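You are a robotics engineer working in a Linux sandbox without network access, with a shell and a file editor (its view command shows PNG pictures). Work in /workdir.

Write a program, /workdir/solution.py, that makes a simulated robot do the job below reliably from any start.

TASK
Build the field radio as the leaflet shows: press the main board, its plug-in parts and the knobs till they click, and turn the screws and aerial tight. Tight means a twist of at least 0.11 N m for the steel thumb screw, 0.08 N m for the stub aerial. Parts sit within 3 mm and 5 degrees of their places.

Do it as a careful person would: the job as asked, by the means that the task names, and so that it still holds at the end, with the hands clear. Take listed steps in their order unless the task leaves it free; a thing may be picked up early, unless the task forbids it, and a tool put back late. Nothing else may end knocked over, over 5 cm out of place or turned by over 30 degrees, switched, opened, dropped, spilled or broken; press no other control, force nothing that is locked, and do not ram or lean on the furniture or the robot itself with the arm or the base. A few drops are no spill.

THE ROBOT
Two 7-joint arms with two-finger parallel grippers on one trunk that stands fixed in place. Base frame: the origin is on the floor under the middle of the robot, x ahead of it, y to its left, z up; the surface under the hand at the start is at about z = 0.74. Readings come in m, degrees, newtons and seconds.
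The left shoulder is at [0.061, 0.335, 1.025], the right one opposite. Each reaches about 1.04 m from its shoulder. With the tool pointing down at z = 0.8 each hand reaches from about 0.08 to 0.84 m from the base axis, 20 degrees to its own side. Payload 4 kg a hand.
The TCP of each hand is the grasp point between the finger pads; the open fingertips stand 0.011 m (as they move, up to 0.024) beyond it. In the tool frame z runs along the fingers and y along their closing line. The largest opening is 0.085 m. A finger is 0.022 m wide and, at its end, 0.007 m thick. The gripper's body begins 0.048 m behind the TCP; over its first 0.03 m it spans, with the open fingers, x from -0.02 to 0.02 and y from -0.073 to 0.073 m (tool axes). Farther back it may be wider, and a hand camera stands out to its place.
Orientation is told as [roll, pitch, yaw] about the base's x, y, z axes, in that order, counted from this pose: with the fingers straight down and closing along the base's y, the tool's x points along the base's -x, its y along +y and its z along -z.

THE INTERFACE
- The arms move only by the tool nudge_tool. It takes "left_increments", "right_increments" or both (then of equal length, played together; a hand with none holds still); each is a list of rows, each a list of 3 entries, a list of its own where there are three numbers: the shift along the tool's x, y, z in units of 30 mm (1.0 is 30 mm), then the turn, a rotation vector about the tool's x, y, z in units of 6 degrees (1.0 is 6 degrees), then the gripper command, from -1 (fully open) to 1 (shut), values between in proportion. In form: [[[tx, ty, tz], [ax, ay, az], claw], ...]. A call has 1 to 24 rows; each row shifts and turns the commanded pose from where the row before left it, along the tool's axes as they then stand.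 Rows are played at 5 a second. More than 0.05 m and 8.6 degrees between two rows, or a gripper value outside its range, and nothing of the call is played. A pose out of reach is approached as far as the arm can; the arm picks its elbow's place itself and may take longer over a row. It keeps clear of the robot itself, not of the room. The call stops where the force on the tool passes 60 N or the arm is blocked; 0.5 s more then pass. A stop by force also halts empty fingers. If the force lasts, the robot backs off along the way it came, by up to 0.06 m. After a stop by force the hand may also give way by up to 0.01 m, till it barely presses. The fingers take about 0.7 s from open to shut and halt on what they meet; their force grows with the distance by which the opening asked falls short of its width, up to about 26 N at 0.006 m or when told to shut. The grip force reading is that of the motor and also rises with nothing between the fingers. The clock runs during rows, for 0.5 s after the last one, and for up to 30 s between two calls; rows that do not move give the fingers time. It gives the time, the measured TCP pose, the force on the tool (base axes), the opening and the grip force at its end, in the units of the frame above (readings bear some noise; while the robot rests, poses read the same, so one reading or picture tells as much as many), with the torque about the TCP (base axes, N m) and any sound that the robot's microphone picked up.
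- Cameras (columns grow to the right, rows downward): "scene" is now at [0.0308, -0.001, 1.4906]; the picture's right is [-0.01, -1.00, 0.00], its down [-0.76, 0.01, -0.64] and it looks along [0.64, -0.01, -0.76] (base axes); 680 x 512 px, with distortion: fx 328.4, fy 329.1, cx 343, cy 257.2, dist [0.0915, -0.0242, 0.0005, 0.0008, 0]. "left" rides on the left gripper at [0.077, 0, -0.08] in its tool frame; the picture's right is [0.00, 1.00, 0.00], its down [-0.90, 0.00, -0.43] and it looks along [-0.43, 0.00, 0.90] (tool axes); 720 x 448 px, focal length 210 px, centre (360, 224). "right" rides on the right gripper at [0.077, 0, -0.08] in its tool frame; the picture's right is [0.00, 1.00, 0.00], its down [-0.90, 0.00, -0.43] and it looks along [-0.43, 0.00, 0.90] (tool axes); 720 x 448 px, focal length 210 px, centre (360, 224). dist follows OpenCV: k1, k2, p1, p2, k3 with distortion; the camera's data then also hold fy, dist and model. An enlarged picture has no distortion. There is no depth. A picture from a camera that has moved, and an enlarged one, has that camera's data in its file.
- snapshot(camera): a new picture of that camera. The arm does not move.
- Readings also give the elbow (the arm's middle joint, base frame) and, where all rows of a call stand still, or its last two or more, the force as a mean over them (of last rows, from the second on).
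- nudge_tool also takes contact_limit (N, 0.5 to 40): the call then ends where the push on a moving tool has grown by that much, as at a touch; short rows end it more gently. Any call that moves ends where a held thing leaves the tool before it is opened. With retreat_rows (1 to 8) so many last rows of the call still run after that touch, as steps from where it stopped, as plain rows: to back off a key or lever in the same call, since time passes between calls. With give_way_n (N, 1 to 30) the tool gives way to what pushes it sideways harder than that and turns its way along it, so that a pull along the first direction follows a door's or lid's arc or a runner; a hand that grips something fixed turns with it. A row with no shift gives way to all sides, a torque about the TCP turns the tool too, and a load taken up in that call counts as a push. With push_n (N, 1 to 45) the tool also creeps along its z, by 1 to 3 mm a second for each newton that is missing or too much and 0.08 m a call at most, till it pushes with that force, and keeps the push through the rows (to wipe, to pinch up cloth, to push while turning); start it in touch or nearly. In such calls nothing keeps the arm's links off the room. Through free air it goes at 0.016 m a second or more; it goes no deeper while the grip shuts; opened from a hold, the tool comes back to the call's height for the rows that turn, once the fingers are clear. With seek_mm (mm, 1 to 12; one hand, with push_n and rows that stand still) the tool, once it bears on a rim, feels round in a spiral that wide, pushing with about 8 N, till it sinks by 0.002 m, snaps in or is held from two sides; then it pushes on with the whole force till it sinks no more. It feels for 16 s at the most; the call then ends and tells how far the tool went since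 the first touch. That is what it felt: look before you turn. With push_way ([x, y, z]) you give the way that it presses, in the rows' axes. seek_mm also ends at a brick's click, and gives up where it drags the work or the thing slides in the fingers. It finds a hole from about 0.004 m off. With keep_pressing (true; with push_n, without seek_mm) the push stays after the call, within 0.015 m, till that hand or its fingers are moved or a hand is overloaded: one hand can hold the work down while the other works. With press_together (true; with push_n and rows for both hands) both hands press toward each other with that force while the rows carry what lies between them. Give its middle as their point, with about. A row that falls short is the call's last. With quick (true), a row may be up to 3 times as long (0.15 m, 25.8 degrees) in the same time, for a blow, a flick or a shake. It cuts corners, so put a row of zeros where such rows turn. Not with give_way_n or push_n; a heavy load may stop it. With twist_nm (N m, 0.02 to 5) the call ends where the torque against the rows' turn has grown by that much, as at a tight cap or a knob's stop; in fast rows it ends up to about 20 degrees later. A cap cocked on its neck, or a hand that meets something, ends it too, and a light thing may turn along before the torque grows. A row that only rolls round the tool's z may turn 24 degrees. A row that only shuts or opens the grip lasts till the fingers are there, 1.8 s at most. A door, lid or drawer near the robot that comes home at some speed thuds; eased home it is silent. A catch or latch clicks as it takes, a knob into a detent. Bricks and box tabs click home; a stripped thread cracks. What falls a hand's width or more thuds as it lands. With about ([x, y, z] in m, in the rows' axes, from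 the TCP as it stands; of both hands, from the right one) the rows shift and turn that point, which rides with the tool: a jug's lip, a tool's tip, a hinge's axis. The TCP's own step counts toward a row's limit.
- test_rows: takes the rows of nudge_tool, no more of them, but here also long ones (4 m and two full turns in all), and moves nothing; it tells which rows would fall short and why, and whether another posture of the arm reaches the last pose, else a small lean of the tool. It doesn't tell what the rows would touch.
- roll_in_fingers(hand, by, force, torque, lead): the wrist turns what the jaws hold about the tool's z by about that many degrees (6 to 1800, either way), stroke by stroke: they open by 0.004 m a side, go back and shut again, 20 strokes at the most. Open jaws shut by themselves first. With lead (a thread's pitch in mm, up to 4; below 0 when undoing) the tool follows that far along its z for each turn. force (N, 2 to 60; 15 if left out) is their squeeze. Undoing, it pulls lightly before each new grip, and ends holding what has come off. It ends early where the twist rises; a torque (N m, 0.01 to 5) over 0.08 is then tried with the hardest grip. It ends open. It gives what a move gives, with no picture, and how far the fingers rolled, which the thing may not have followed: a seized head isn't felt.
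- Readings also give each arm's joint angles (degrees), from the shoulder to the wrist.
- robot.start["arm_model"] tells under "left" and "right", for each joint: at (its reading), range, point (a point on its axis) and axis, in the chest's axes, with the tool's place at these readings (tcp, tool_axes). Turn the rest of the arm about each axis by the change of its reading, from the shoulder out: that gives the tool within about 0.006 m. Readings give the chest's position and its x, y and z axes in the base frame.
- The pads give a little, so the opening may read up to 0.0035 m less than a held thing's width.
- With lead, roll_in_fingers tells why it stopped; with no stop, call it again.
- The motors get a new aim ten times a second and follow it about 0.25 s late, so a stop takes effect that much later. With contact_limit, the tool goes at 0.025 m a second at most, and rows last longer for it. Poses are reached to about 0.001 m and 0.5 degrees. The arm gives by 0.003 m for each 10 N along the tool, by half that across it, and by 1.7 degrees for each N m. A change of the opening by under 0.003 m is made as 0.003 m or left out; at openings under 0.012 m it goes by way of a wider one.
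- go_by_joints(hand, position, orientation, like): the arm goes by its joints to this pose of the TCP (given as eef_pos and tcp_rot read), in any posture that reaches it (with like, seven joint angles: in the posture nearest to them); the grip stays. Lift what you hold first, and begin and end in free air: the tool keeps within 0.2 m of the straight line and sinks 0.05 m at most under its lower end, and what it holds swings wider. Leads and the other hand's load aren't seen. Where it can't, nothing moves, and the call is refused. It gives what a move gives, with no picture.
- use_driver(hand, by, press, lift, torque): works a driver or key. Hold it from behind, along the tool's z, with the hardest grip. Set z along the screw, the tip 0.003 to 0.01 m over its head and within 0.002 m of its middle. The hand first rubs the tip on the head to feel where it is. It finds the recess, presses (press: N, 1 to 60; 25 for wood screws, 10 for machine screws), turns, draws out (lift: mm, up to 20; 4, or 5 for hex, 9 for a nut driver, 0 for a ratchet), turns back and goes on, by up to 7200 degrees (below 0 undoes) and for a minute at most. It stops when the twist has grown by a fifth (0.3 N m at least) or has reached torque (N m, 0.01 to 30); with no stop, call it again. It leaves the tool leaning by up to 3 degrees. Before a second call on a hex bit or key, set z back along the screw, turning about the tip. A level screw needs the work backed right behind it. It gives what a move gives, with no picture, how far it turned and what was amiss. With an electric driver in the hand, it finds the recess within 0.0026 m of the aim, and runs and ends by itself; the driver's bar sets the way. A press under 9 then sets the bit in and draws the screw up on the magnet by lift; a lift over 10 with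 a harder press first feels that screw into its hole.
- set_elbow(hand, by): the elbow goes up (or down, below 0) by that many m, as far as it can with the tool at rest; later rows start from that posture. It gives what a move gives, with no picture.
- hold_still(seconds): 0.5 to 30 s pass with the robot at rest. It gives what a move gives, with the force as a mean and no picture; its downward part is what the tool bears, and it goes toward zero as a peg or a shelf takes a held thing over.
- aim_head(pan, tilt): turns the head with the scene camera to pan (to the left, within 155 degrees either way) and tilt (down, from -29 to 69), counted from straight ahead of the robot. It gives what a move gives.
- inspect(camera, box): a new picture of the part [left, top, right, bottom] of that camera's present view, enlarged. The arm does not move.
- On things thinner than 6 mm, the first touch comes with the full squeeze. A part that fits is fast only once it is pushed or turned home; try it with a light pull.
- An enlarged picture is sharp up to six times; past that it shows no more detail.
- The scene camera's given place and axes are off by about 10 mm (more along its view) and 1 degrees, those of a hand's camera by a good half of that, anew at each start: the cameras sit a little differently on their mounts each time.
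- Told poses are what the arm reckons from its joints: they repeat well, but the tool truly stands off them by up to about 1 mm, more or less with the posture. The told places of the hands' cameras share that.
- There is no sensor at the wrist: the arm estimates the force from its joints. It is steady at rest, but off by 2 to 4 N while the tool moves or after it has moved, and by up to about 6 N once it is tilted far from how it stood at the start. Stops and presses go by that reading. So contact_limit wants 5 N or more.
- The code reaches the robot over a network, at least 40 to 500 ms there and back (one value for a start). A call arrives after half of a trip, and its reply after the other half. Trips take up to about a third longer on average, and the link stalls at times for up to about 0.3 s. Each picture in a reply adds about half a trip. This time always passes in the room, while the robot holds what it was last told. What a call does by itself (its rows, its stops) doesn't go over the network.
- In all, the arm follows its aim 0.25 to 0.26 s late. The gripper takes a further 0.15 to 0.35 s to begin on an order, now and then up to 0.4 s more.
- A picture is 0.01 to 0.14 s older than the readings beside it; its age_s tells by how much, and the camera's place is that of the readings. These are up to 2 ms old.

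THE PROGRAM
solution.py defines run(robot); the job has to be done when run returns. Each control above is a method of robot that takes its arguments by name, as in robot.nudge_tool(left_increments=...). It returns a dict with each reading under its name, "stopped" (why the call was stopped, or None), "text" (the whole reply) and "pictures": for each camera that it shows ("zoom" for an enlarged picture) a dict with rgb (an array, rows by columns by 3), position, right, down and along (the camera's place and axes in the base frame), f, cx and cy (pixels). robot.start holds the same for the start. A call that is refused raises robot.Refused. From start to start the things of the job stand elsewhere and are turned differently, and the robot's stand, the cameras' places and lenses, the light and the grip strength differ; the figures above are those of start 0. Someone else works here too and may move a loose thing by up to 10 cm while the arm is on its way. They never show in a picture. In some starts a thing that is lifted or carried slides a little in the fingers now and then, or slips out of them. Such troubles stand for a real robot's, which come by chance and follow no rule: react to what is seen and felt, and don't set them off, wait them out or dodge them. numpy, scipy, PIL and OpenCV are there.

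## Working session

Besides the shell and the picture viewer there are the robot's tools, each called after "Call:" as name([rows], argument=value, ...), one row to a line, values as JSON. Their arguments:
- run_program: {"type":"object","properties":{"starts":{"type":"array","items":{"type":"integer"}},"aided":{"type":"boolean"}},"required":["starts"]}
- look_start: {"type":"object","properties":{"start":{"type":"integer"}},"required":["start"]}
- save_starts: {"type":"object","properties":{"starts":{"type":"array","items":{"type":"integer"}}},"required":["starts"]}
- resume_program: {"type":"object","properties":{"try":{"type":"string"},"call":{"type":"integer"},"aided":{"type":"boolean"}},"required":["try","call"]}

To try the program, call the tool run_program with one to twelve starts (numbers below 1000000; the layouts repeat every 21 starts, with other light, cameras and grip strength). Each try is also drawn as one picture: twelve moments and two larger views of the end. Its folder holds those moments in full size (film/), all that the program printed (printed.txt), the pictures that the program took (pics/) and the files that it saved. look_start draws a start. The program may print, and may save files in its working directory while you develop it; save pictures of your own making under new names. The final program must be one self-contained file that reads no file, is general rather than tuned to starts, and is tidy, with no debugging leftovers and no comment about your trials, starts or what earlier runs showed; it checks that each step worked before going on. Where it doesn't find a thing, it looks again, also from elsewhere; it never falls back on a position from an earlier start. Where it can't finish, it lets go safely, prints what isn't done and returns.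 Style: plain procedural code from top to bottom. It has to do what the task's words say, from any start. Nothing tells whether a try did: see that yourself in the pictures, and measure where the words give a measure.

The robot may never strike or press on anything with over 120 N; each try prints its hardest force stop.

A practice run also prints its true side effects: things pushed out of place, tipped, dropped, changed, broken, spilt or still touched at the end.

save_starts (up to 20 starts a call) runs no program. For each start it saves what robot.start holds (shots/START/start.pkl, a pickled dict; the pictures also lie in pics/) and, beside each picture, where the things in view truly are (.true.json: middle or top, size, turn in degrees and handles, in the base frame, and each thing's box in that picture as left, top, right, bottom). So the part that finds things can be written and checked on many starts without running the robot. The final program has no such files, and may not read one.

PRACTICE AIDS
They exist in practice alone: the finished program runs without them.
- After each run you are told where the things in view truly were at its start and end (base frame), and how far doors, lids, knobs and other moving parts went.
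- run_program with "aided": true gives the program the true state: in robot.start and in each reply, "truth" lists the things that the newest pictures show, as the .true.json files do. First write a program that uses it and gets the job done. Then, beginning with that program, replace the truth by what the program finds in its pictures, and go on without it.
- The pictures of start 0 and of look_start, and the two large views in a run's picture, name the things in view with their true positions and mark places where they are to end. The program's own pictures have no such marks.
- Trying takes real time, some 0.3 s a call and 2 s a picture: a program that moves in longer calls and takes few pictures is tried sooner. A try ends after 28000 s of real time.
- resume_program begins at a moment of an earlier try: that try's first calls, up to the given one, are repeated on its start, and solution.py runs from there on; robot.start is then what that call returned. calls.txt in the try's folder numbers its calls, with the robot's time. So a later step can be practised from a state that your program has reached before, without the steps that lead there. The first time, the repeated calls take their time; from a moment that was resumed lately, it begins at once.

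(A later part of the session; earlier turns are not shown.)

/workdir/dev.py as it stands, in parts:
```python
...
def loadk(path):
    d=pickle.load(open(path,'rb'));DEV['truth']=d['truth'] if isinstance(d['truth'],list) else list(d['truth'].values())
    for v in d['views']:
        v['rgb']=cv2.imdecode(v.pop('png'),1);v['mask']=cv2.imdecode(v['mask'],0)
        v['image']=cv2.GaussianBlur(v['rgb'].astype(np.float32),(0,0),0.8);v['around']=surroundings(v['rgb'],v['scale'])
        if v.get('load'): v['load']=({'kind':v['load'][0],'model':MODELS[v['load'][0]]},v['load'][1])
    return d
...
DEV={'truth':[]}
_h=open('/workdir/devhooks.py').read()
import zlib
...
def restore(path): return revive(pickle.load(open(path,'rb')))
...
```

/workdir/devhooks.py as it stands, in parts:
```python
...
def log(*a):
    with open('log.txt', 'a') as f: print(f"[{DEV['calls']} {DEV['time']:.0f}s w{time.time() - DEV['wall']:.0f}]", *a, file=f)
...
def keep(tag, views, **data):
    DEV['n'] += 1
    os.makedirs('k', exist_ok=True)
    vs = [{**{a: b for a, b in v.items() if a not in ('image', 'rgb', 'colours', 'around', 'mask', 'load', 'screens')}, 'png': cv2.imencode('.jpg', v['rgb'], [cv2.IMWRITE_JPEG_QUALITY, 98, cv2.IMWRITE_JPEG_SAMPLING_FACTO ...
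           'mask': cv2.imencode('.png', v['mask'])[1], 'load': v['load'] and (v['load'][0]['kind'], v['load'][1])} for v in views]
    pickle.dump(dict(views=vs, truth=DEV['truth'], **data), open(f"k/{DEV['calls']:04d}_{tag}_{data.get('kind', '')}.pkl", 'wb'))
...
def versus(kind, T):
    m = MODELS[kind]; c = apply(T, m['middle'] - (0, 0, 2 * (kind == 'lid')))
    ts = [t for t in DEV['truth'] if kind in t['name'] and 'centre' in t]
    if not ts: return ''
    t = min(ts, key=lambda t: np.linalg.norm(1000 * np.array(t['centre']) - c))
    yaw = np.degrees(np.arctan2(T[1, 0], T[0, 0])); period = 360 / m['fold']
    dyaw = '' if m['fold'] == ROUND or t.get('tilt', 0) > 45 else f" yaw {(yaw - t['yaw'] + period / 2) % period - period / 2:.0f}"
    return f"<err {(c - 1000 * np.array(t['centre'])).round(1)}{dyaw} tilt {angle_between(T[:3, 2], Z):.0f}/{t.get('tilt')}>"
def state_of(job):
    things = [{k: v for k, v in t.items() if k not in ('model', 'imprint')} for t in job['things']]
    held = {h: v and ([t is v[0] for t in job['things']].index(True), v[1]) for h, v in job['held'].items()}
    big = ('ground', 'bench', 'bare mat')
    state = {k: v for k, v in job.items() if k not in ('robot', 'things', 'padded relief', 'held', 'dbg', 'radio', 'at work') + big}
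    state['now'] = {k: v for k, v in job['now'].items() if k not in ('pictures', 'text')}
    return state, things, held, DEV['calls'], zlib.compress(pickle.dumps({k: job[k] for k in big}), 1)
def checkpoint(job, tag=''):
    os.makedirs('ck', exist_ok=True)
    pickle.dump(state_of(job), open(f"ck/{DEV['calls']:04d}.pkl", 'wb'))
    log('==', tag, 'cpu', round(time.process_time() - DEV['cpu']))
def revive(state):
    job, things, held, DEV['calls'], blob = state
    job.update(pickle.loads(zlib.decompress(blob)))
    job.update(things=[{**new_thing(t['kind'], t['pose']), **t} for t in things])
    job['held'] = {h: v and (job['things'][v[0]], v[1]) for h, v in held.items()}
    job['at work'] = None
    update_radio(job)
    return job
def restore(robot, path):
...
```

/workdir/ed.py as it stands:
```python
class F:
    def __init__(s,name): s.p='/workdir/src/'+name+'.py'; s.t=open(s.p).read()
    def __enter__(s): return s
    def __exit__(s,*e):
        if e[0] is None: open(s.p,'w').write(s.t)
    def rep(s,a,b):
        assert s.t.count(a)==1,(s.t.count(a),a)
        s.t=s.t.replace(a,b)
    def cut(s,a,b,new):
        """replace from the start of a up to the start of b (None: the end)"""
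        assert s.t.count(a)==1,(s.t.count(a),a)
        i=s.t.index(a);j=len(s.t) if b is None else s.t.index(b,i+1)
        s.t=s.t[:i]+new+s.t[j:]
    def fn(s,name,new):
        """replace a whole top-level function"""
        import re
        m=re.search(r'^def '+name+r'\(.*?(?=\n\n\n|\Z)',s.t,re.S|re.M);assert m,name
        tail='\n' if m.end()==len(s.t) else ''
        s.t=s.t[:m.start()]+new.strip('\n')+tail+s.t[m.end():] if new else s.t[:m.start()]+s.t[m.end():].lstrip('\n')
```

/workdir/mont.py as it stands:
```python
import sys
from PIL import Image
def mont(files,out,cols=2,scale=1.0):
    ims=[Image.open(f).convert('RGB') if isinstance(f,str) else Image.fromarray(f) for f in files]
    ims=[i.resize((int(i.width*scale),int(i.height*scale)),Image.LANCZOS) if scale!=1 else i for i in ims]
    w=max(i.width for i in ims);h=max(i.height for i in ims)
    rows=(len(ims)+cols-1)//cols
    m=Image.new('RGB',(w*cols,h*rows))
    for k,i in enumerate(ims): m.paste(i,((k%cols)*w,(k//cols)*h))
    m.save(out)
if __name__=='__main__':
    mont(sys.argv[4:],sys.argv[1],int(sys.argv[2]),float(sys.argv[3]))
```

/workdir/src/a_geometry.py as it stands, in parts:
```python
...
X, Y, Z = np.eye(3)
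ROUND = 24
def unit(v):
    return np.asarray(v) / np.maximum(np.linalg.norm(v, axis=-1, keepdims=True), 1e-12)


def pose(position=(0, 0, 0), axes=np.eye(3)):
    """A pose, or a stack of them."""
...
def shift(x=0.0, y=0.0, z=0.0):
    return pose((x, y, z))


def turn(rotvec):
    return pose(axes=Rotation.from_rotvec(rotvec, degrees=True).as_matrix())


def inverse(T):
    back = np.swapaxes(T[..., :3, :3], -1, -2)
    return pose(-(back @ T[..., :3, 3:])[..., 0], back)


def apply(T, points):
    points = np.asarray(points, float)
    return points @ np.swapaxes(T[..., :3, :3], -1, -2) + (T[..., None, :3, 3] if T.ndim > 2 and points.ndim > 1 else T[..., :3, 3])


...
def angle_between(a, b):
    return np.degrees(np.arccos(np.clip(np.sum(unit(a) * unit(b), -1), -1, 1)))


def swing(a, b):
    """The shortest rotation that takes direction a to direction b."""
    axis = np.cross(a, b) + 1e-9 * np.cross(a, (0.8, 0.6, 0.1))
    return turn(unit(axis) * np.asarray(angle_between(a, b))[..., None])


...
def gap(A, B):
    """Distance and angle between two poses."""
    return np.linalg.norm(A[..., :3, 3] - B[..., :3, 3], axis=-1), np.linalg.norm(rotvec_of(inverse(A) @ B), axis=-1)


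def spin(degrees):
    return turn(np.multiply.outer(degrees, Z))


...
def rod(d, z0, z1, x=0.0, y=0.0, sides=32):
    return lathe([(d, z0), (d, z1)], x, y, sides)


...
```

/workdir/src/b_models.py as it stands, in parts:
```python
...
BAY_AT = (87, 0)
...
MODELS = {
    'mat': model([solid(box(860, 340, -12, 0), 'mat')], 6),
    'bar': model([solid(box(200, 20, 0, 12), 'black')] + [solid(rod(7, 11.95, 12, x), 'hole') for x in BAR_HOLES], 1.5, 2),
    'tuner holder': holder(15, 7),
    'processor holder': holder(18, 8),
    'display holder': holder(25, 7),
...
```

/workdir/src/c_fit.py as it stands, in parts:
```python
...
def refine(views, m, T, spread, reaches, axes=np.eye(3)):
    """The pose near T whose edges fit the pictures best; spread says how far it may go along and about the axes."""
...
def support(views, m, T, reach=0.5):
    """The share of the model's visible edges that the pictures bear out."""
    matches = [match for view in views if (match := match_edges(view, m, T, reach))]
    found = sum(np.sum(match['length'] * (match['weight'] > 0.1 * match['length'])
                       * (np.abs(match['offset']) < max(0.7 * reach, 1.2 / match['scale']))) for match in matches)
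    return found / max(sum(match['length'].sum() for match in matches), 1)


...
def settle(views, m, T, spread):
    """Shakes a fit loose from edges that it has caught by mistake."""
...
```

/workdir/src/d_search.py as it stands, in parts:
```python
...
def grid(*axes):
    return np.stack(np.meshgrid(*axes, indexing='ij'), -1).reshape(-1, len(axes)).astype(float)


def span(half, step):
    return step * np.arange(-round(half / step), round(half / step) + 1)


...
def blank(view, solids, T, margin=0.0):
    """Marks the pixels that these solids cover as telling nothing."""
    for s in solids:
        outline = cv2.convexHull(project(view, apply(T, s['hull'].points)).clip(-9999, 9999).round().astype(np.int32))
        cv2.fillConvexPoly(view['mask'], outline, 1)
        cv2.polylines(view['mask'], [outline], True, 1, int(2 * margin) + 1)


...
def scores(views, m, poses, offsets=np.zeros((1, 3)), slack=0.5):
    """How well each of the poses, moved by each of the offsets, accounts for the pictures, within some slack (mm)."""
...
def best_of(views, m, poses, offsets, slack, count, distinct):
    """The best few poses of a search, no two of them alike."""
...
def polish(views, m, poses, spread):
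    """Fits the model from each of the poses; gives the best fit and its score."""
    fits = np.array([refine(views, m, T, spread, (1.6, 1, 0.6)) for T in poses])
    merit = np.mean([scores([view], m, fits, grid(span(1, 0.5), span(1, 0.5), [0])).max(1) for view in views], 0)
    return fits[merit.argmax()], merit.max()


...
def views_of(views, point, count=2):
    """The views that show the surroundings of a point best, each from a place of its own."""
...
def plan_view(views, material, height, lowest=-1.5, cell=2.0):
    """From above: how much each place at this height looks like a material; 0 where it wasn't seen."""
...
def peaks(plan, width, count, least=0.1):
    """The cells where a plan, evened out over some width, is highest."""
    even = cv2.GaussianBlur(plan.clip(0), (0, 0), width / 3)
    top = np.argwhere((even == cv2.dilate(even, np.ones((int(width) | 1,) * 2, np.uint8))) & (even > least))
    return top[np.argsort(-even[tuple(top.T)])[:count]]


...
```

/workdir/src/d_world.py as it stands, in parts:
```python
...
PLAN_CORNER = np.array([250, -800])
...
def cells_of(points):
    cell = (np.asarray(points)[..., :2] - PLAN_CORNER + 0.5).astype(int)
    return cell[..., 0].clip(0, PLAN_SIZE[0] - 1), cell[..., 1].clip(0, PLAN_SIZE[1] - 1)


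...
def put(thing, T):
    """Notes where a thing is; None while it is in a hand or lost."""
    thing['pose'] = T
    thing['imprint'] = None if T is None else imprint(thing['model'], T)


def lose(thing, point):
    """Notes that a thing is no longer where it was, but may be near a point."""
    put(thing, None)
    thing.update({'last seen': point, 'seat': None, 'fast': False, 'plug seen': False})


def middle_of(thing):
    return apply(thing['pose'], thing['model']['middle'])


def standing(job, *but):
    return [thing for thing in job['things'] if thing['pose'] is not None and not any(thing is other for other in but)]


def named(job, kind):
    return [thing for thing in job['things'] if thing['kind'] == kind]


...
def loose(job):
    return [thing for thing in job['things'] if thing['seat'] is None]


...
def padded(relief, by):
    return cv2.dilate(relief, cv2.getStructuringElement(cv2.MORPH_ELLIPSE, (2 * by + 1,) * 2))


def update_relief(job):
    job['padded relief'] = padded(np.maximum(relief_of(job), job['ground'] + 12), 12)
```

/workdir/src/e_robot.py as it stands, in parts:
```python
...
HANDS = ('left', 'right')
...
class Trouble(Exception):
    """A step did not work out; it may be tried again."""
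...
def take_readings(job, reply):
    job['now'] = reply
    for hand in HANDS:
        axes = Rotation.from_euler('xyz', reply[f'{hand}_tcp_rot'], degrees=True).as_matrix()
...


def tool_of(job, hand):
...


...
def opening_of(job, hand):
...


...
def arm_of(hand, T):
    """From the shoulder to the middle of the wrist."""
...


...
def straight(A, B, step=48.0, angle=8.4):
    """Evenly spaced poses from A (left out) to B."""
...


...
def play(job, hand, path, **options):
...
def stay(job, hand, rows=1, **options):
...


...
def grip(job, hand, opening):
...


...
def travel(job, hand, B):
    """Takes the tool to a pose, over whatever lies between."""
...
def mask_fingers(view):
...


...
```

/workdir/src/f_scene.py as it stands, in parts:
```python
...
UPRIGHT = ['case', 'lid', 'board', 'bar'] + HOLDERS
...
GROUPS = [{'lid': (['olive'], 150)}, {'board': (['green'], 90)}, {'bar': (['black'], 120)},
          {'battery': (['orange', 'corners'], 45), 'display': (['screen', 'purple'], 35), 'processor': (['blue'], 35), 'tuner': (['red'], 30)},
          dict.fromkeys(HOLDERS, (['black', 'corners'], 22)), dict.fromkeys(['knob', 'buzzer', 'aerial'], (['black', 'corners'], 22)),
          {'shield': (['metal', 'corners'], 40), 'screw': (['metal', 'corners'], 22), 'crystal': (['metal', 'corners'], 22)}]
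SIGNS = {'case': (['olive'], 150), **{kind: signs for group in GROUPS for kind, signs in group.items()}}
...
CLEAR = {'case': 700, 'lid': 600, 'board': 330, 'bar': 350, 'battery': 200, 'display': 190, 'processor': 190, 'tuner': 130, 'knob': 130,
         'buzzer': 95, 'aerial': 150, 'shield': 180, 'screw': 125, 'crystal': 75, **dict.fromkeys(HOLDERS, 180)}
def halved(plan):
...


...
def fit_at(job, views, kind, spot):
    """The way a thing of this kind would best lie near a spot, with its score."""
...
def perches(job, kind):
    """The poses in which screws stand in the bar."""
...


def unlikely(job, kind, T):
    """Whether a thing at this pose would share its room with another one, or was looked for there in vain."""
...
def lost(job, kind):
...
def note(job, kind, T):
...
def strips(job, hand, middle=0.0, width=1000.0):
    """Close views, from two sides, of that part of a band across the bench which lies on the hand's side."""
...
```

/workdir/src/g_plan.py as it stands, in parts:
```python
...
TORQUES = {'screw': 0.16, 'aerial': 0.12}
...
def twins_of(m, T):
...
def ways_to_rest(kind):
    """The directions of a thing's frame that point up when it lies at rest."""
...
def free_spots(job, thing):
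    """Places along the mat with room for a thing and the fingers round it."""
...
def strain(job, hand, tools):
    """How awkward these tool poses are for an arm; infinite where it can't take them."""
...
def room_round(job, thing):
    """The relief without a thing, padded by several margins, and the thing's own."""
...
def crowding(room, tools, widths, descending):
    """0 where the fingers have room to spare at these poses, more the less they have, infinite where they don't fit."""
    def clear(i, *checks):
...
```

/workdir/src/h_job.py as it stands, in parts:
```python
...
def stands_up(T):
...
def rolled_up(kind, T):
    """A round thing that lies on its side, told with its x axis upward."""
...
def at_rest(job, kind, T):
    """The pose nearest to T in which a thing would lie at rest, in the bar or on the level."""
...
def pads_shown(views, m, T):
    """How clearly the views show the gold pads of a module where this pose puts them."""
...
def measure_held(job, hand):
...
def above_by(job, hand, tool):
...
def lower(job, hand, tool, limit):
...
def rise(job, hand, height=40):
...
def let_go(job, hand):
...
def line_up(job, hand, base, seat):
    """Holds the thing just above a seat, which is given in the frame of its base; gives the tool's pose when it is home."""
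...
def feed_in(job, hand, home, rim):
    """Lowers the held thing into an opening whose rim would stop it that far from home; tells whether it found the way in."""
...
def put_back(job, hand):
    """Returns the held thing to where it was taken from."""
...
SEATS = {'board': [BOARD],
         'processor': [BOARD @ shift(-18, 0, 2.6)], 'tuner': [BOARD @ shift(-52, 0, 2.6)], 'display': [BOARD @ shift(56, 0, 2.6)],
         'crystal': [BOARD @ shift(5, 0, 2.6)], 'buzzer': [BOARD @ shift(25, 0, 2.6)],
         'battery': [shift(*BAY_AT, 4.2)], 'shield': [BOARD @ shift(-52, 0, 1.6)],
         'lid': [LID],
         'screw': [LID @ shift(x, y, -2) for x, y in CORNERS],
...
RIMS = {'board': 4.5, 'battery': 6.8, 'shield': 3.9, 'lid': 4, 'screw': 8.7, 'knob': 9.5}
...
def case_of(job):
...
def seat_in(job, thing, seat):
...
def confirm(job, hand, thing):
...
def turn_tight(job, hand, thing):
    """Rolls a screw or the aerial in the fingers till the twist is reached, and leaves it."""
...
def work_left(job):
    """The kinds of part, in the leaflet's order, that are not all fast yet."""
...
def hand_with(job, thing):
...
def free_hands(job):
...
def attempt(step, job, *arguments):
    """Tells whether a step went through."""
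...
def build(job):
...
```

View /workdir/v/a.png

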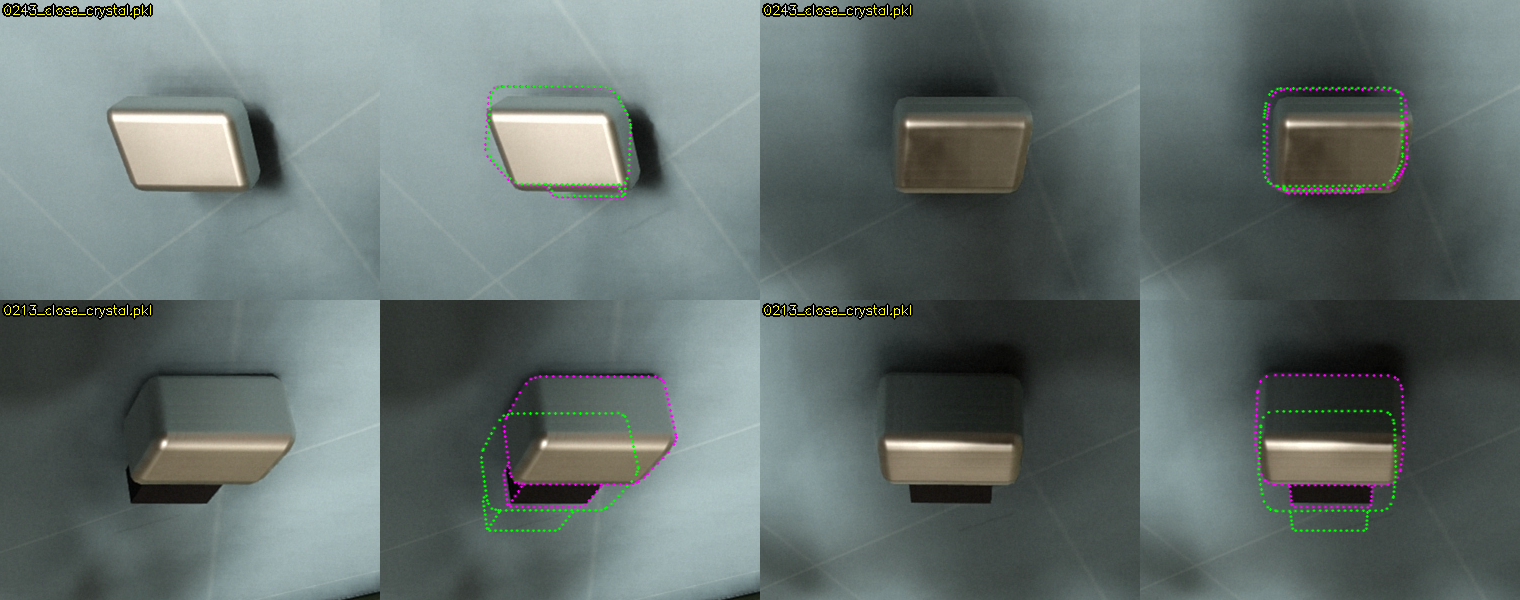

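```bash
cd /workdir && export OMP_NUM_THREADS=1 OPENBLAS_NUM_THREADS=1; cat > p3.py <<'EOF'
from ed import F
with F('d_search') as f:
    f.fn('attitudes', '''
def laid_down(m, ups, step):
    """The model with each of these directions pointing up, turned in steps, its middle over the origin and its lowest point on z = 0."""
    poses = (spin(np.arange(0, 360, step))[:, None] @ swing(ups, Z) @ pose(-m['middle'])).reshape(-1, 4, 4)
    return pose(-np.outer(apply(poses, m['corners'])[..., 2].min(1), Z)) @ poses


def attitudes(m, upright=False):
    """Every way the model may lie, evenly spaced."""
    ups = grid(*[range(-2, 3)] * 3)
    ups = unit(ups[(np.abs(ups).max(1) == 2) & (np.degrees(np.arctan2(ups[:, 1], ups[:, 0])) % 360 < 360 / m['fold'])])
    if m['fold'] == ROUND:
        ups = apply(turn(np.outer(np.arange(0, 181, 15), Y)), Z)
    return laid_down(m, Z[None] if upright else ups, 15 if m['size'][0] < 100 else 3)
''')
with F('g_plan') as f:
    f.fn('laid_out', '''
def laid_out(job, thing, ups):
    """The poses of a thing on the free spots, with one of these directions of its frame pointing up."""
    return (pose(free_spots(job, thing))[:, None] @ laid_down(thing['model'], ups, 30)).reshape(-1, 4, 4)
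''')
with F('h_job') as f:
    f.fn('fit_lying', '''
def fit_lying(job, views, thing):
    """The pose of a loose thing near its noted place, and how sure that is; lying at rest counts in favour of a pose."""
    kind, m, middle = thing['kind'], thing['model'], middle_of(thing)
    free, level = (1, 1, 1, 3, 3, 3), (1.5, 1.5, 0.4, 0.2, 0.2, 4)
    found = [polish(views, m, [thing['pose']], (3, 3, 3, 6, 6, 6))[0], fit_at(job, views, kind, middle)[0]]
    found = [T for T in found if T is not None]
    resting = [at_rest(job, kind, T) for T in [thing['pose'], *found]]
    if kind not in UPRIGHT:
        poses = shift(*middle[:2], job['ground'][cells_of(middle)]) @ laid_down(m, ways_to_rest(kind), 7.5)
        resting += [rolled_up(kind, T) for T in best_of(views, m, poses, grid(span(9, 1.5), span(9, 1.5), [0]), 0.8, 4, 2.5)]
    fits = [(settle(views, m, T, free), 0) for T in found]
    fits += [(settle(views, m, refine(views, m, T, level, (2, 1.2, 0.8)), level), 0.1) for T in resting]
    poses, favour = map(np.array, zip(*fits))
    score = np.mean([[scores([view], m, T[None], grid(span(1, 0.5), span(1, 0.5), [0])).max() for T in poses] for view in views], 0)
    merit = np.array([support(views, m, T) for T in poses]) + 0.5 * score / max(score.max(), CLEAR[kind])
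    DEV['fits'] = [(versus(kind, T), round(float(support(views, m, T)), 2), round(s)) for T, s in zip(poses, score)] #dev
    best = (merit + favour).argmax()
    return poses[best], merit[best]
''')
EOF
python p3.py; (python t52.py '014_start13' > o1.txt 2>&1 & (python t52.py '014_start5'; python t52.py 014_start1) > o2.txt 2>&1; wait); cat o1.txt o2.txt
```

```text
start13 78 board 1.29 OLD [ 0.2 -0.9  0.4] yaw 0 tilt 1/0 NEW [ 0.2 -0.3  0.5] yaw 0 tilt 1/0   4
start13 103 processor 1.45 OLD [-0.  -0.2  1. ] yaw 0 tilt 2/0 NEW [-0.1 -0.3  0.9] yaw -0 tilt 0/0   3
start13 127 tuner 1.4 OLD [-0.1 -0.9 -0.6] yaw 0 tilt 1/0 NEW [-0.1 -0.9 -0.8] yaw -0 tilt 0/0  [10.0, -1.9] 2
start13 135 tuner 1.31 OLD [-0.1 -0.9 -0.8] yaw -0 tilt 2/0 NEW [-0.4 -0.8 -0.7] yaw 0 tilt 0/0  [10.0, -7.6] 2
start13 146 tuner 1.3 OLD [-1.1  0.1 -0.6] yaw 0 tilt 2/0 NEW [-1.   0.1 -0.9] yaw 0 tilt 0/0  [10.0, -7.5] 2
start13 157 tuner 1.23 OLD [-0.2 -0.1 -0. ] yaw 1 tilt 1/0 NEW [-0.3 -0.1 -0. ] yaw 1 tilt 0/0  [9.8, -2.4] 2
start13 169 display 1.13 OLD [0.  0.  0.8] yaw 0 tilt 6/0 NEW [-0.2  0.5  0.4] yaw 0 tilt 0/0  [2.2, -0.7] 3
start13 177 display 1.37 OLD [-0.5 -0.3  0.3] yaw 0 tilt 0/0 NEW [-0.5 -0.3  0.3] yaw 0 tilt 0/0  [3.0, -2.2] 2
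start13 199 crystal 0.95 OLD [ 0.3 -0.2 -0.7] tilt 88/90 NEW [-0.2  0.6  0.5] tilt 90/90   2
start13 213 crystal 0.89 OLD [-0.4 -0.   0.2] tilt 88/90 NEW [-0.3 -0.1  0.3] tilt 90/90   2
start13 233 crystal 1.27 OLD [ 0.7 -0.9  0.4] yaw 0 tilt 51/0 NEW [-0.   0.3  0.4] yaw -0 tilt 0/0   2
start13 243 crystal 1.13 OLD [ 0.7 -0.5  1.7] yaw 0 tilt 52/0 NEW [-0.3  0.8 -0. ] yaw -0 tilt 0/0   2
start13 270 crystal 1.32 OLD [-1.3 -0.   0.6] tilt 96/90 NEW [-0.9 -0.1  0.5] tilt 90/90   2
start13 289 crystal 0.94 OLD [-0.7  0.7  0.3] tilt 85/90 NEW [-0.5  0.9  0.8] tilt 90/90   1
start13 308 crystal 1.17 OLD [-0.7 -0.3 -0.4] yaw -1 tilt 1/0 NEW [-0.6 -0.4 -0.2] yaw -1 tilt 0/0   1
start13 330 buzzer 1.48 OLD [-0.1 -0.3  0.1] yaw -18 tilt 0/0 NEW [-0.1 -0.3  0.2] yaw -18 tilt 0/0   1
start13 338 buzzer 1.49 OLD [-0.4 -0.8  0.1] yaw 0 tilt 1/0 NEW [-0.4 -0.8  0.3] yaw 25 tilt 0/0   1
start13 360 battery 1.47 OLD [-0.1 -0.7  0.5] yaw 0 tilt 0/0 NEW [-0.1 -0.6  0.5] yaw 0 tilt 0/0   2
start13 390 shield 1.26 OLD [-0.3  0.2 -0.1] yaw -0 tilt 2/0 NEW [-0.2  0.2 -0.1] yaw 0 tilt 2/0   2
start5 78 board 1.3 OLD [-0.1  0.2 -0.1] yaw -0 tilt 0/0 NEW [-0.   0.2 -0.2] yaw -0 tilt 0/0   4
start5 100 processor 1.31 OLD [-0.1 -0.2  0.4] yaw 1 tilt 1/0 NEW [-0.  -0.2  0.3] yaw 0 tilt 0/0   3
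start5 115 processor 1.32 OLD [-0.4  0.8 -0.4] yaw 1 tilt 3/0 NEW [-0.4  0.8  0. ] yaw 1 tilt 0/0   2
start5 144 tuner 1.28 OLD [-0.4  0.  -0.8] yaw 0 tilt 2/0 NEW [-0.5  0.  -0.8] yaw 0 tilt 0/0  [9.4, -4.2] 3
start5 152 tuner 1.29 OLD [-0.6 -0.  -0.4] yaw 0 tilt 2/0 NEW [-0.5 -0.1 -1.1] yaw 0 tilt 0/0  [9.9, -4.9] 2
start5 168 tuner 1.38 OLD [-0.7 -0.3 -0.6] yaw 180 tilt 1/0 NEW [-0.6 -0.3 -0.5] yaw -0 tilt 0/0  [4.7, -5.1] 2
start5 210 display 1.39 OLD [-0.2 -0.1  0.1] yaw 180 tilt 2/0 NEW [-0.3 -0.1 -0. ] yaw -0 tilt 0/0  [2.0, -0.9] 3
start5 218 display 1.43 OLD [-0.2 -0.1  0.1] yaw 180 tilt 1/0 NEW [-0.3 -0.1 -0.1] yaw -0 tilt 0/0  [1.6, -1.1] 2
start5 246 display 1.47 OLD [-0.9  0.4 -0.2] yaw 0 tilt 1/0 NEW [-1.   0.4 -0.3] yaw -180 tilt 0/0  [-2.0, 2.0] 2
start5 275 crystal 1.04 OLD [1.1 0.3 0.1] tilt 57/56 NEW [ 1.   0.7 -0.4] tilt 55/56   2
start5 291 crystal 1.39 OLD [-0.1  0.1 -0.3] yaw 0 tilt 0/0 NEW [-0.9 -0.4 -0.3] yaw 1 tilt 0/0   2
start5 313 buzzer 1.5 OLD [-0.1  0.1 -0.5] yaw -19 tilt 0/0 NEW [-0.1  0.2 -0.5] yaw 1 tilt 0/0   2
start5 323 buzzer 1.48 OLD [ 0.2 -0.6  0.3] yaw -1 tilt 1/0 NEW [ 0.2 -0.7  0.5] yaw 7 tilt 0/0   1
start5 341 buzzer 1.42 OLD [-0.3  0.3  0.1] yaw -2 tilt 1/0 NEW [-0.2  0.4  0.2] yaw 43 tilt 0/0   1
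start5 363 battery 1.39 OLD [-0.2 -0.  -0.1] yaw -0 tilt 2/0 NEW [-0.2  0.  -0. ] yaw 0 tilt 0/0   2
start5 387 shield 1.11 OLD [ 0.2 -0.1  0.4] yaw -1 tilt 1/0 NEW [0.5 0.3 0.2] yaw -0 tilt 0/0   2
start1 78 lid 1.44 OLD [ 0.4 -0.2  0.5] yaw 0 tilt 0/0 NEW [ 0.4 -0.4  0.4] yaw 0 tilt 0/0   3
start1 100 aerial 1.05 OLD  NEW    2
start1 143 knob 1.32 OLD [-1.3 -0.9 -0.8] tilt 5/0 NEW [-0.6 -1.1 -0.1] tilt 0/0   2
start1 165 knob 1.33 OLD [-0.6 -0.9 -0. ] tilt 0/0 NEW [-0.6 -0.9  0.1] tilt 0/0   1
start1 187 knob 1.33 OLD [-1.  -0.3 -0.1] tilt 7/0 NEW [-0.7 -1.   0.3] tilt 0/0   2
start1 210 screw 1.35 OLD [-1.1 -0.2 -0.1] tilt 89/90 NEW [-1.2 -0.5 -0. ] tilt 90/90   2
start1 236 screw 1.29 OLD [-0.9 -0.5  0.4] tilt 91/90 NEW [-0.8 -0.7  0.6] tilt 90/90   2
start1 261 screw 1.26 OLD [-1.6 -2.1 -0.7] tilt 103/103 NEW [-1.1 -0.9 -0.3] tilt 103/103   2
start1 282 screw 1.12 OLD [ 0.  -0.6 -1.1] tilt 89/90 NEW [ 0.1 -0.2 -0.4] tilt 90/90   2
```

```bash
cd /workdir && export OMP_NUM_THREADS=1 OPENBLAS_NUM_THREADS=1; cat > p4.py <<'EOF'
from ed import F
with F('d_world') as f:
    f.fn('new_thing', '''
def new_thing(kind, T):
    thing = {'kind': kind, 'model': MODELS[kind], 'seat': None, 'clicked': False, 'fast': False, 'last seen': None,
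             'plug seen': False, 'reversed': False, 'misses': 0, 'misfits': 0, 'troubles': 0}
    put(thing, T)
    return thing
''')
    f.fn('loose', '''
def bases(job):
    """The things on which a small part might come to lie."""
    return [thing for thing in standing(job) if thing['seat'] is not None or thing['model']['size'][0] > 100]
''')
    f.fn('relief_of', '''
def relief_with(job, things):
    relief = job['ground'].copy()
    for thing in things:
        np.maximum.at(relief, *thing['imprint'])
    return relief


def relief_of(job, *but):
    return relief_with(job, standing(job, *but))
''')
with F('e_robot') as f:
    f.rep("""    if 'left_eef_pos' in reply:
""", """    job['click'] |= bool(re.search('heard:.*(snap|click)', reply['text']))
    if 'left_eef_pos' in reply:
""")
    f.rep("""           'beyond': {hand: [] for hand in HANDS}, 'things': [], 'mistaken': [], 'searches': 0, 'reviewed': [], 'at work': None,
""", """           'things': [], 'at work': None, 'click': False, 'reviewed': [], 'searches': 0, 'vain searches': 0, 'mistaken': [],
""")
    f.rep("""    take_readings(job, robot.start)
""", """    forget_setbacks(job)
    take_readings(job, robot.start)
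""")
    f.rep("def new_job(robot):", '''def forget_setbacks(job):
    """Empties the lists of poses that a hand should avoid and of places where nothing could be put down."""
    job['beyond'], job['spoilt'] = {hand: [] for hand in HANDS}, []


def new_job(robot):''')
    f.fn('force_of', '')
with F('f_scene') as f:
    f.fn('spots_for', '''
def spots_for(job, views, kind, count, on_top=False):
    """Places on the bench, or on top of the large things, that look as if this kind of thing might lie there."""
    materials, width = SIGNS[kind]
    level = job['mat'][2, 3] + (20 if kind in ('case', 'lid', 'board') else 8)
    area = job['bench'] & (padded(relief_of(job) - job['ground'], 1) < 1)
    if on_top:
        tops = relief_with(job, bases(job))
        area = padded(tops - job['ground'], 15) > 1
        level = np.median(tops[area]) + 8
    plan = np.mean([plan_view(views, name, level, 0) for name in materials], 0) * halved(area)
    return [np.r_[PLAN_CORNER + 2 * cell, level] for cell in peaks(plan, width / 2, count, 0.08)]
''')
    f.rep("floors = relief_of(job, *loose(job))[", "floors = relief_with(job, bases(job))[")
    f.rep("def missing(job, kind):", '''def strayed(job, kind):
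    """The lost things that haven't been looked for where they were last seen."""
    return [thing for thing in lost(job, kind) if thing['last seen'] is not None]


def missing(job, kind):''')
    f.fn('locate', '''
def without(views, things):
    """Copies of the views in which these things and the fingers tell nothing."""
    views = [dict(view) for view in views]
    for view in views:
        mask_fingers(view)
        for thing in things:
            blank(view, thing['model']['solids'], thing['pose'])
    return views


def locate(job, views, passes):
    """Finds in the views those things whose places aren't known.

    Each pass has the least share of a clear score that it accepts, how many spots more it tries, and whether it looks on top of things.
    """
    fits, plain = {}, without(views, [])
    for least, spare, on_top in passes:
        views = without(views, standing(job, *bases(job) * on_top))
        for group in GROUPS:
            kinds = [kind for kind in group if missing(job, kind) and not (on_top and kind in UPRIGHT)]
            found = []
            for kind in kinds:
                alike = sum(missing(job, other) for other in kinds if SIGNS[other] == SIGNS[kind])
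                for spot in spots_for(job, views, kind, alike + alike // 2 + spare, on_top):
                    if (kind, *spot) not in fits:
                        fits[kind, *spot] = fit_at(job, views, kind, spot)
                    found.append((*fits[kind, *spot], kind))
                found += [(*polish(seen, MODELS[kind], [T], (1, 1, 1, 1, 1, 1)), kind)
                          for T in perches(job, kind) if (seen := views_of(plain, T[:3, 3]))]
            for T, score, kind in sorted(found, key=lambda item: -item[1] / CLEAR[item[2]]):
                if score > least * CLEAR[kind] and missing(job, kind) and not unlikely(job, kind, T):
                    note(job, kind, T)
                    log('located', kind, round(score), apply(T, MODELS[kind]['middle']).round(), round(float(angle_between(T[:3, 2], Z))), on_top) #dev
                    for view in views:
                        blank(view, MODELS[kind]['solids'], T)
            job['dbg'] = job.get('dbg', []) + found #dev
    update_relief(job)
''')
    f.rep("""    locate(job, views)
    keep('survey'""", """    locate(job, views, [(0.6, 4, False), (0.3, 8, False)])
    keep('survey'""")
    f.fn('search', '''
def search(job, kind):
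    """Looks for a missing thing round where it was last seen, or else all over the bench."""
    count, band = missing(job, kind), (0, 1150)
    passes = [(0.6, 4, False), (0.45, 8, False), (0.55, 10, True), (0.3, 8, False), (0.35, 16, True)]
    for thing in strayed(job, kind)[:1]:
        band, passes, thing['last seen'] = (thing['last seen'][1] - job['mat'][1, 3], 400), passes[:3], None
    job['searches'] += 1
    views = [view for hand in HANDS for view in strips(job, hand, *band)]
    keep('search', views, kind=kind, state=state_of(job)) #dev
    locate(job, views, passes)
    job['vain searches'] = (job['vain searches'] + 1) * (missing(job, kind) == count)
    if job['vain searches'] > 1:
        job['mistaken'].clear()
    if job['vain searches']:
        raise Trouble(f'the {kind} is not to be seen')
''')
with F('g_plan') as f:
    f.rep("REGRIP = 4.0", "REGRIP = 5.0")
    f.rep("5 / depth ** 2", "9 / depth ** 2")
    f.fn('resting_places', '''
def resting_places(job, thing):
    """Poses on the mat, or for screws in the bar, where a thing can be put down for a new grip."""
    kind, relief = thing['kind'], relief_of(job, thing)
    holes = [T for T in perches(job, kind) if relief[cells_of(apply(T, rod(22, 0, 0)))].max() < T[2, 3] + 10]
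    places = np.concatenate([laid_out(job, thing, ways_to_rest(kind)), *(twins_of(thing['model'], T) for T in holes)])
    for point in job['spoilt']:
        places = places[np.linalg.norm(places[:, :3, 3] - point, axis=1) > 40]
    return places
''')
    f.rep("        job['beyond'] = {name: [] for name in HANDS}\n", "        forget_setbacks(job)\n")
with F('h_job') as f:
    f.rep("    if merit < 0.7:", "    if merit < (0.95 if kind in UPRIGHT else 0.7):")
    f.rep("        T = max(T @ spin([0, 180]), key=lambda twin: pads_shown(views, m, twin))\n", "        T = max(T @ spin([0, 180]), key=lambda twin: pads_shown(views, m, twin)) @ spin(180 * thing['reversed'])\n")
    f.fn('sink', '''
def sink(job, hand, tool, limit):
    """Moves over a pose and then straight down to it, ready to stop at a touch; tells how far it fell short.

    A long way down is aimed anew near its end if the arm has strayed, as it may when stretched out.
    """
    for goal in [shift(z=9) @ tool] * int(above_by(job, hand, tool) > 18) + [tool]:
        over = shift(z=above_by(job, hand, goal) - 2) @ goal
        if play(job, hand, np.concatenate([straight(tool_of(job, hand), over), straight(over, goal, 4)]), contact_limit=limit)['stopped']:
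            break
        if goal is not tool and gap(tool_of(job, hand), goal)[0] < 1.3:
            job['tool'][hand] = goal
    return above_by(job, hand, tool)
''')
    f.fn('press', '''
def press(job, hand, force, **options):
    """Pushes down; a hard push is aimed a little inward, since the arm gives outward."""
    tool = tool_of(job, hand)
    way = unit(-Z - 0.15 * (force > 12) * unit(arm_of(hand, tool) * (1, 1, 0)))
    stay(job, hand, 8, push_n=force, push_way=(way @ tool[:3, :3]).tolist(), **options)
''')
    f.rep("""    if short >= 2 or abs(opening_of(job, hand) - plan['width']) > (10 if plan['rough'] else 3):
        grip(job, hand, opening)
        rise(job, hand)
        if thing['misses']:
            job['beyond'][hand].append(plan['tool'])
        thing['misses'] += 1
""", """    if short >= 2 or abs(opening_of(job, hand) - plan['width'] + 1) > (10 if plan['rough'] else 4):
        grip(job, hand, opening)
        rise(job, hand)
        thing['misses'] += 1
        job['beyond'][hand] += [plan['tool']] * (thing['misses'] > 1)
        if thing['misses'] % 3 == 0:
            lose(thing, middle_of(thing))
""")
    f.rep("""        clicked = press(job, hand, 10, seek_mm=3)
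""", """        press(job, hand, 10, seek_mm=3)
""")
    f.rep("return clicked or above_by", "return job['click'] or above_by")
    f.rep("""    short = sink(job, hand, shift(z=-1) @ home, 6) - 1
""", """    job['click'] = False
    short = sink(job, hand, shift(z=-1) @ home, 6) - 1
""")
    f.fn('set_down', '''
def set_down(job, hand, place):
    """Puts the held thing on the mat, or a screw into the bar."""
    kind = job['held'][hand][0]['kind']
    if kind == 'screw' and stands_up(place):
        bar = named(job, 'bar')[0]
        landed = feed_in(job, hand, line_up(job, hand, bar, inverse(bar['pose']) @ place), 9)
    else:
        travel(job, hand, shift(z=25) @ place @ inverse(job['held'][hand][1]))
        measure_held(job, hand)
        short = sink(job, hand, shift(z=-2) @ place @ inverse(job['held'][hand][1]), 5) - 2
        log('set down, short', round(short, 1)) #dev
        landed = short < 6 + 4 * len(job['spoilt'])
    if not landed:
        rise(job, hand)
        job['spoilt'].append(place[:3, 3])
        raise Trouble(f'the {kind} could not be put down there')
    let_go(job, hand)
''')
    f.fn('put_back', '''
def put_aside(job, hand):
    """Puts the held thing on the handiest free place, or else back where it was taken from."""
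    thing, held = job['held'][hand]
    places = resting_places(job, thing)
    tools = places @ inverse(held)
    cost = strain(job, hand, tools) + np.linalg.norm(tools[:, :3, 3] - tool_of(job, hand)[:3, 3], axis=1) / 500
    i = np.isfinite(cost)
    cost[i] += crowding(room_round(job, thing), tools[i], np.full(i.sum(), round(opening_of(job, hand))), False)
    if np.isfinite(cost).any():
        return set_down(job, hand, places[cost.argmin()])
    lower(job, hand, thing['taken at'], 5)
    let_go(job, hand)
''')
    f.rep("shift(*BAY_AT, 4.2)", "shift(*BAY_AT, 4)")
    f.rep("""KEYED = ('processor', 'tuner', 'display')
SILENT = ('battery', 'lid')
""", """SILENT = ('battery', 'lid')
# These are pushed home with the fingertips, since a grip can't push them hard or squarely enough.
BROAD = ('processor', 'tuner', 'display', 'shield')
""")
    f.fn('insert', '''
def back_out(job, hand, home):
    """Withdraws a thing that did not go in; every other time, a keyed one is taken to be the wrong way round."""
    thing, held = job['held'][hand]
    rise(job, hand)
    thing['misfits'] += 1
    if thing['kind'] in ('tuner', 'display') and thing['misfits'] % 2 == 0:
        thing['reversed'] ^= True
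        job['held'][hand] = thing, held @ spin(180)
    if thing['misfits'] % 3 == 0:
        job['beyond'][hand] += [home] * (thing['misfits'] > 3)
        thing['plug seen'] = False
        raise Trouble(f"the {thing['kind']} did not go in")


def insert(job, hand, goal):
    """Fits the held thing into its seat."""
    thing, case = job['held'][hand][0], case_of(job)
    kind, seat = thing['kind'], inverse(case['pose']) @ goal
    home = line_up(job, hand, case, seat)
    checkpoint(job, 'lined up ' + kind) #dev
    if not feed_in(job, hand, home, RIMS.get(kind, 7)):
        return back_out(job, hand, home)
    if kind in TORQUES:
        press(job, hand, 5)
        log('PRESSED', kind, 'short', round(above_by(job, hand, home), 1)) #dev
        job['held'][hand] = None
        seat_in(job, thing, seat)
        turn_tight(job, hand, thing)
        return confirm(job, hand, thing)
    press(job, hand, 12 if kind in SILENT else 20)
    if not job['click'] and kind not in SILENT + BROAD:
        press(job, hand, 28)
    log('PRESSED', kind, job['click'], 'short', round(above_by(job, hand, home), 1)) #dev
    down = above_by(job, hand, home) < 2
    let_go(job, hand)
    seat_in(job, thing, seat)
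    thing['clicked'] = job['click']
    if down and (thing['clicked'] or kind in SILENT) and kind not in BROAD:
        confirm(job, hand, thing)
''')
    f.rep("""        if sink(job, hand, shift(z=-4) @ tool, 6) > 1:
            press(job, hand, 15 if kind in SILENT else 34)
""", """        job['click'] = thing['clicked'] or kind in SILENT
        if sink(job, hand, shift(z=-5) @ tool, 6) > 1:
            press(job, hand, 15 if kind in SILENT else 34)
            if not job['click']:
                press(job, hand, 42)
        thing['clicked'] = job['click']
""")
    f.rep("log('FELT', kind, round(height, 1),", "log('FELT', kind, job['click'], round(height, 1),")
    f.rep("if not -3 < height < 2:", "if not -3.5 < height < 2:")
    f.rep("""    if kind == 'screw' and missing(job, 'bar') and not any(job['held'].values()):
        return search(job, 'bar')
    if not things:
        return search(job, kind)
""", """    if not any(hand_with(job, thing) for thing in things):
        free_hands(job)
        if kind == 'screw' and missing(job, 'bar'):
            return search(job, 'bar')
        if strayed(job, kind) or not things:
            return search(job, kind)
""")
    f.rep("        job['beyond'] = {hand: [] for hand in HANDS}\n", "        forget_setbacks(job)\n")
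    f.rep("            put_back(job, hand)", "            put_aside(job, hand)")
    f.cut("def run(robot):", None, '''def build(job):
    steps = dict.fromkeys(SEATS, 0)
    while (kinds := work_left(job)) and steps[kinds[0]] < 25 + 12 * len(SEATS[kinds[0]]) and job['vain searches'] < 5:
        steps[kinds[0]] += 1
        job['at work'] = None
        checkpoint(job, kinds[0]) #dev
        if not attempt(advance, job, kinds[0]):
            if job['at work']:
                job['at work']['troubles'] += 1
            attempt(free_hands, job)


def finish(job):
    any(attempt(free_hands, job) for _ in range(4))
    for hand in HANDS:
        attempt(park, job, hand)
    print(f"Not done: {', '.join(work_left(job))}." if work_left(job) else 'The radio is built.')


def run(robot):
    job = new_job(robot)
    if any(attempt(survey, job) for _ in range(3)):
        build(job)
    finish(job)
''')
EOF
cp -r src src_bak5; python p4.py; grep -n "loose(\|put_back\|KEYED\|force_of\|'sure'" src/*.py; python - <<'EOF'
import re
s=open('/workdir/devhooks.py').read()
s=s.replace("    job['at work'] = None\n","    job['at work'] = None\n    for k, v in {'click': False, 'vain searches': 0, 'spoilt': []}.items(): job.setdefault(k, v)\n")
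open('/workdir/devhooks.py','w').write(s)
EOF
cat t23.py; ls t*.py
```

```text
from dev import *
import time,sys,dev
res=pickle.load(open('loc.pkl','rb'))
dev.log=lambda *a: LOG.append(a)
for r in [RUNS[int(i)] for i in sys.argv[1:]] or RUNS:
    things=res[r][2]
    job={'things':[new_thing(k,T) for k,T in things],'held':dict.fromkeys(HANDS),'beyond':{h:[] for h in HANDS}}
    case=named(job,'case')[0];C=case['pose'];mat=shift(*(C@shift(0,-20,0))[:3,3])@spin(-90);job['mat']=mat;case['seat']=pose()
    g=np.full(PLAN_SIZE,mat[2,3]-12,np.float32);c,h=imprint(MODELS['mat'],mat);g[c]=h;job['ground']=g;job['bare mat']=relief_of(job)==g
    out=[]
    for kind in SEATS:
        for th in named(job,kind):
            S=free_seats(job,kind);LOG=[];t0=time.time()
            try:
                p=plan_for(job,th,S);rt=LOG[-1][3]
                out.append(f"{kind}:{p['cost']:.1f}"+''.join(f"{'/' if i%2==0 else '>'}{x[0][0] if i%2==0 else ''}{x[2]}" for i,x in enumerate(rt))+f"({time.time()-t0:.0f}s)")
                i=np.argmin(np.linalg.norm(S[:,:3,3]-rt[-1][1],axis=1))
            except Trouble as e: out.append(f"{kind}:FAIL({time.time()-t0:.0f}s)@{middle_of(th).round()}");i=0
            th['seat']=inverse(C)@S[i];put(th,S[i])
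    print(r,' '.join(out),flush=True)
t1.py
t10.py
t11.py
t12.py
t13.py
t14.py
t15.py
t16.py
t17.py
t18.py
t19.py
t2.py
t20.py
t21.py
t22.py
t23.py
t24.py
t25.py
t26.py
t27.py
t28.py
t29.py
t3.py
t30.py
t31.py
t32.py
t33.py
t34.py
t35.py
t36.py
t37.py
t38.py
t39.py
t4.py
t40.py
t41.py
t42.py
t43.py
t44.py
t45.py
t5.py
t50.py
t51.py
t52.py
t53.py
t54.py
t55.py
t56.py
t57.py
t6.py
t7.py
t8.py
t9.py
tools_truth.py
```

```bash
cd /workdir && export OMP_NUM_THREADS=1 OPENBLAS_NUM_THREADS=1; cat > t58.py <<'EOF'
from dev import *
import sys,time,dev
for run in sys.argv[1:]:
    d=loadk(glob.glob(f'runs/{run}/k/*_survey_*')[0]); old=restore(sorted(glob.glob(f'runs/{run}/ck/*'))[0])
    job=restore(sorted(glob.glob(f'runs/{run}/ck/*'))[0]); job['things']=[t for t in job['things'] if t['kind']=='case']
    views=[v for v in d['views'] if v['f']>215]
    L=[];dev.log=lambda *a:L.append(a);t0=time.time()
    locate(job,views,[(0.6, 4, False), (0.3, 8, False)])
    print(run,len(views),round(time.time()-t0),' '.join(f"{a[1][:6]}:{a[2]/CLEAR[a[1]]:.2f}" for a in L),[k for k in SIGNS if missing(job,k)])
    for t in job['things']:
        o=min((o for o in standing(old) if o['kind']==t['kind']),key=lambda o:np.linalg.norm(middle_of(o)-middle_of(t)),default=None)
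        if o is None or np.linalg.norm(middle_of(o)-middle_of(t))>3: print('  differs',t['kind'],middle_of(t).round(),o and middle_of(o).round())
    print('  perches',[round(s) for T,s,k in job['dbg'] if k=='screw' and T is not None and any(gap(T,P)[0]<6 for P in perches(job,'screw'))])
EOF
(python t58.py 014_start1 014_start5 > o1.txt 2>&1 & python t58.py 014_start9 014_start13 > o2.txt 2>&1; wait); cat o1.txt o2.txt
```

```text
014_start1 22 41 lid:1.36 board:1.25 bar:1.45 tuner:1.38 displa:1.08 batter:1.07 proces:1.06 displa:1.04 proces:0.95 crysta:0.83 tuner :0.79 buzzer:0.74 knob:0.99 knob:0.91 buzzer:0.87 knob:0.85 aerial:0.83 screw:1.24 screw:0.96 screw:0.94 crysta:0.87 shield:0.81 screw:0.58 []
  differs crystal holder [ 719. -230.  757.] [ 794. -167.  758.]
  differs tuner holder [ 794. -166.  758.] [ 720. -230.  757.]
  differs screw [ 566. -165.  767.] [ 518. -204.  762.]
  perches [73, -12, -1, 20, 73, -12, -1, 20]
014_start5 22 37 lid:1.34 board:1.33 bar:1.30 tuner:1.51 displa:1.31 batter:1.17 proces:1.13 displa:1.01 proces:0.85 crysta:0.82 tuner :0.77 buzzer:0.75 knob:1.10 knob:1.10 buzzer:1.02 knob:0.96 aerial:0.71 screw:1.27 screw:1.15 screw:1.15 shield:1.04 screw:0.94 crysta:0.56 []
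  differs knob [ 591. -125.  761.] [ 592. -125.  758.]
  perches [9, -11, 5, 15]
014_start9 22 40 lid:1.43 board:1.19 bar:1.31 displa:1.15 batter:1.10 proces:1.09 tuner:1.05 displa:1.01 proces:0.90 crysta:0.83 tuner :0.79 buzzer:0.66 knob:1.11 knob:1.04 knob:1.02 buzzer:1.00 aerial:0.67 screw:1.31 screw:1.18 screw:1.14 screw:1.06 shield:0.91 crysta:0.53 []
  perches [19, 10, 7, 26]
014_start13 22 38 lid:1.46 board:1.21 bar:1.30 tuner:1.47 batter:1.16 displa:1.07 proces:0.95 displa:0.97 proces:0.91 crysta:0.83 tuner :0.73 buzzer:0.73 knob:1.14 buzzer:1.09 knob:1.05 knob:0.82 aerial:0.71 crysta:1.24 screw:1.19 screw:1.19 screw:1.19 screw:1.16 shield:1.08 []
  perches [26, 11, 11, 24]
```

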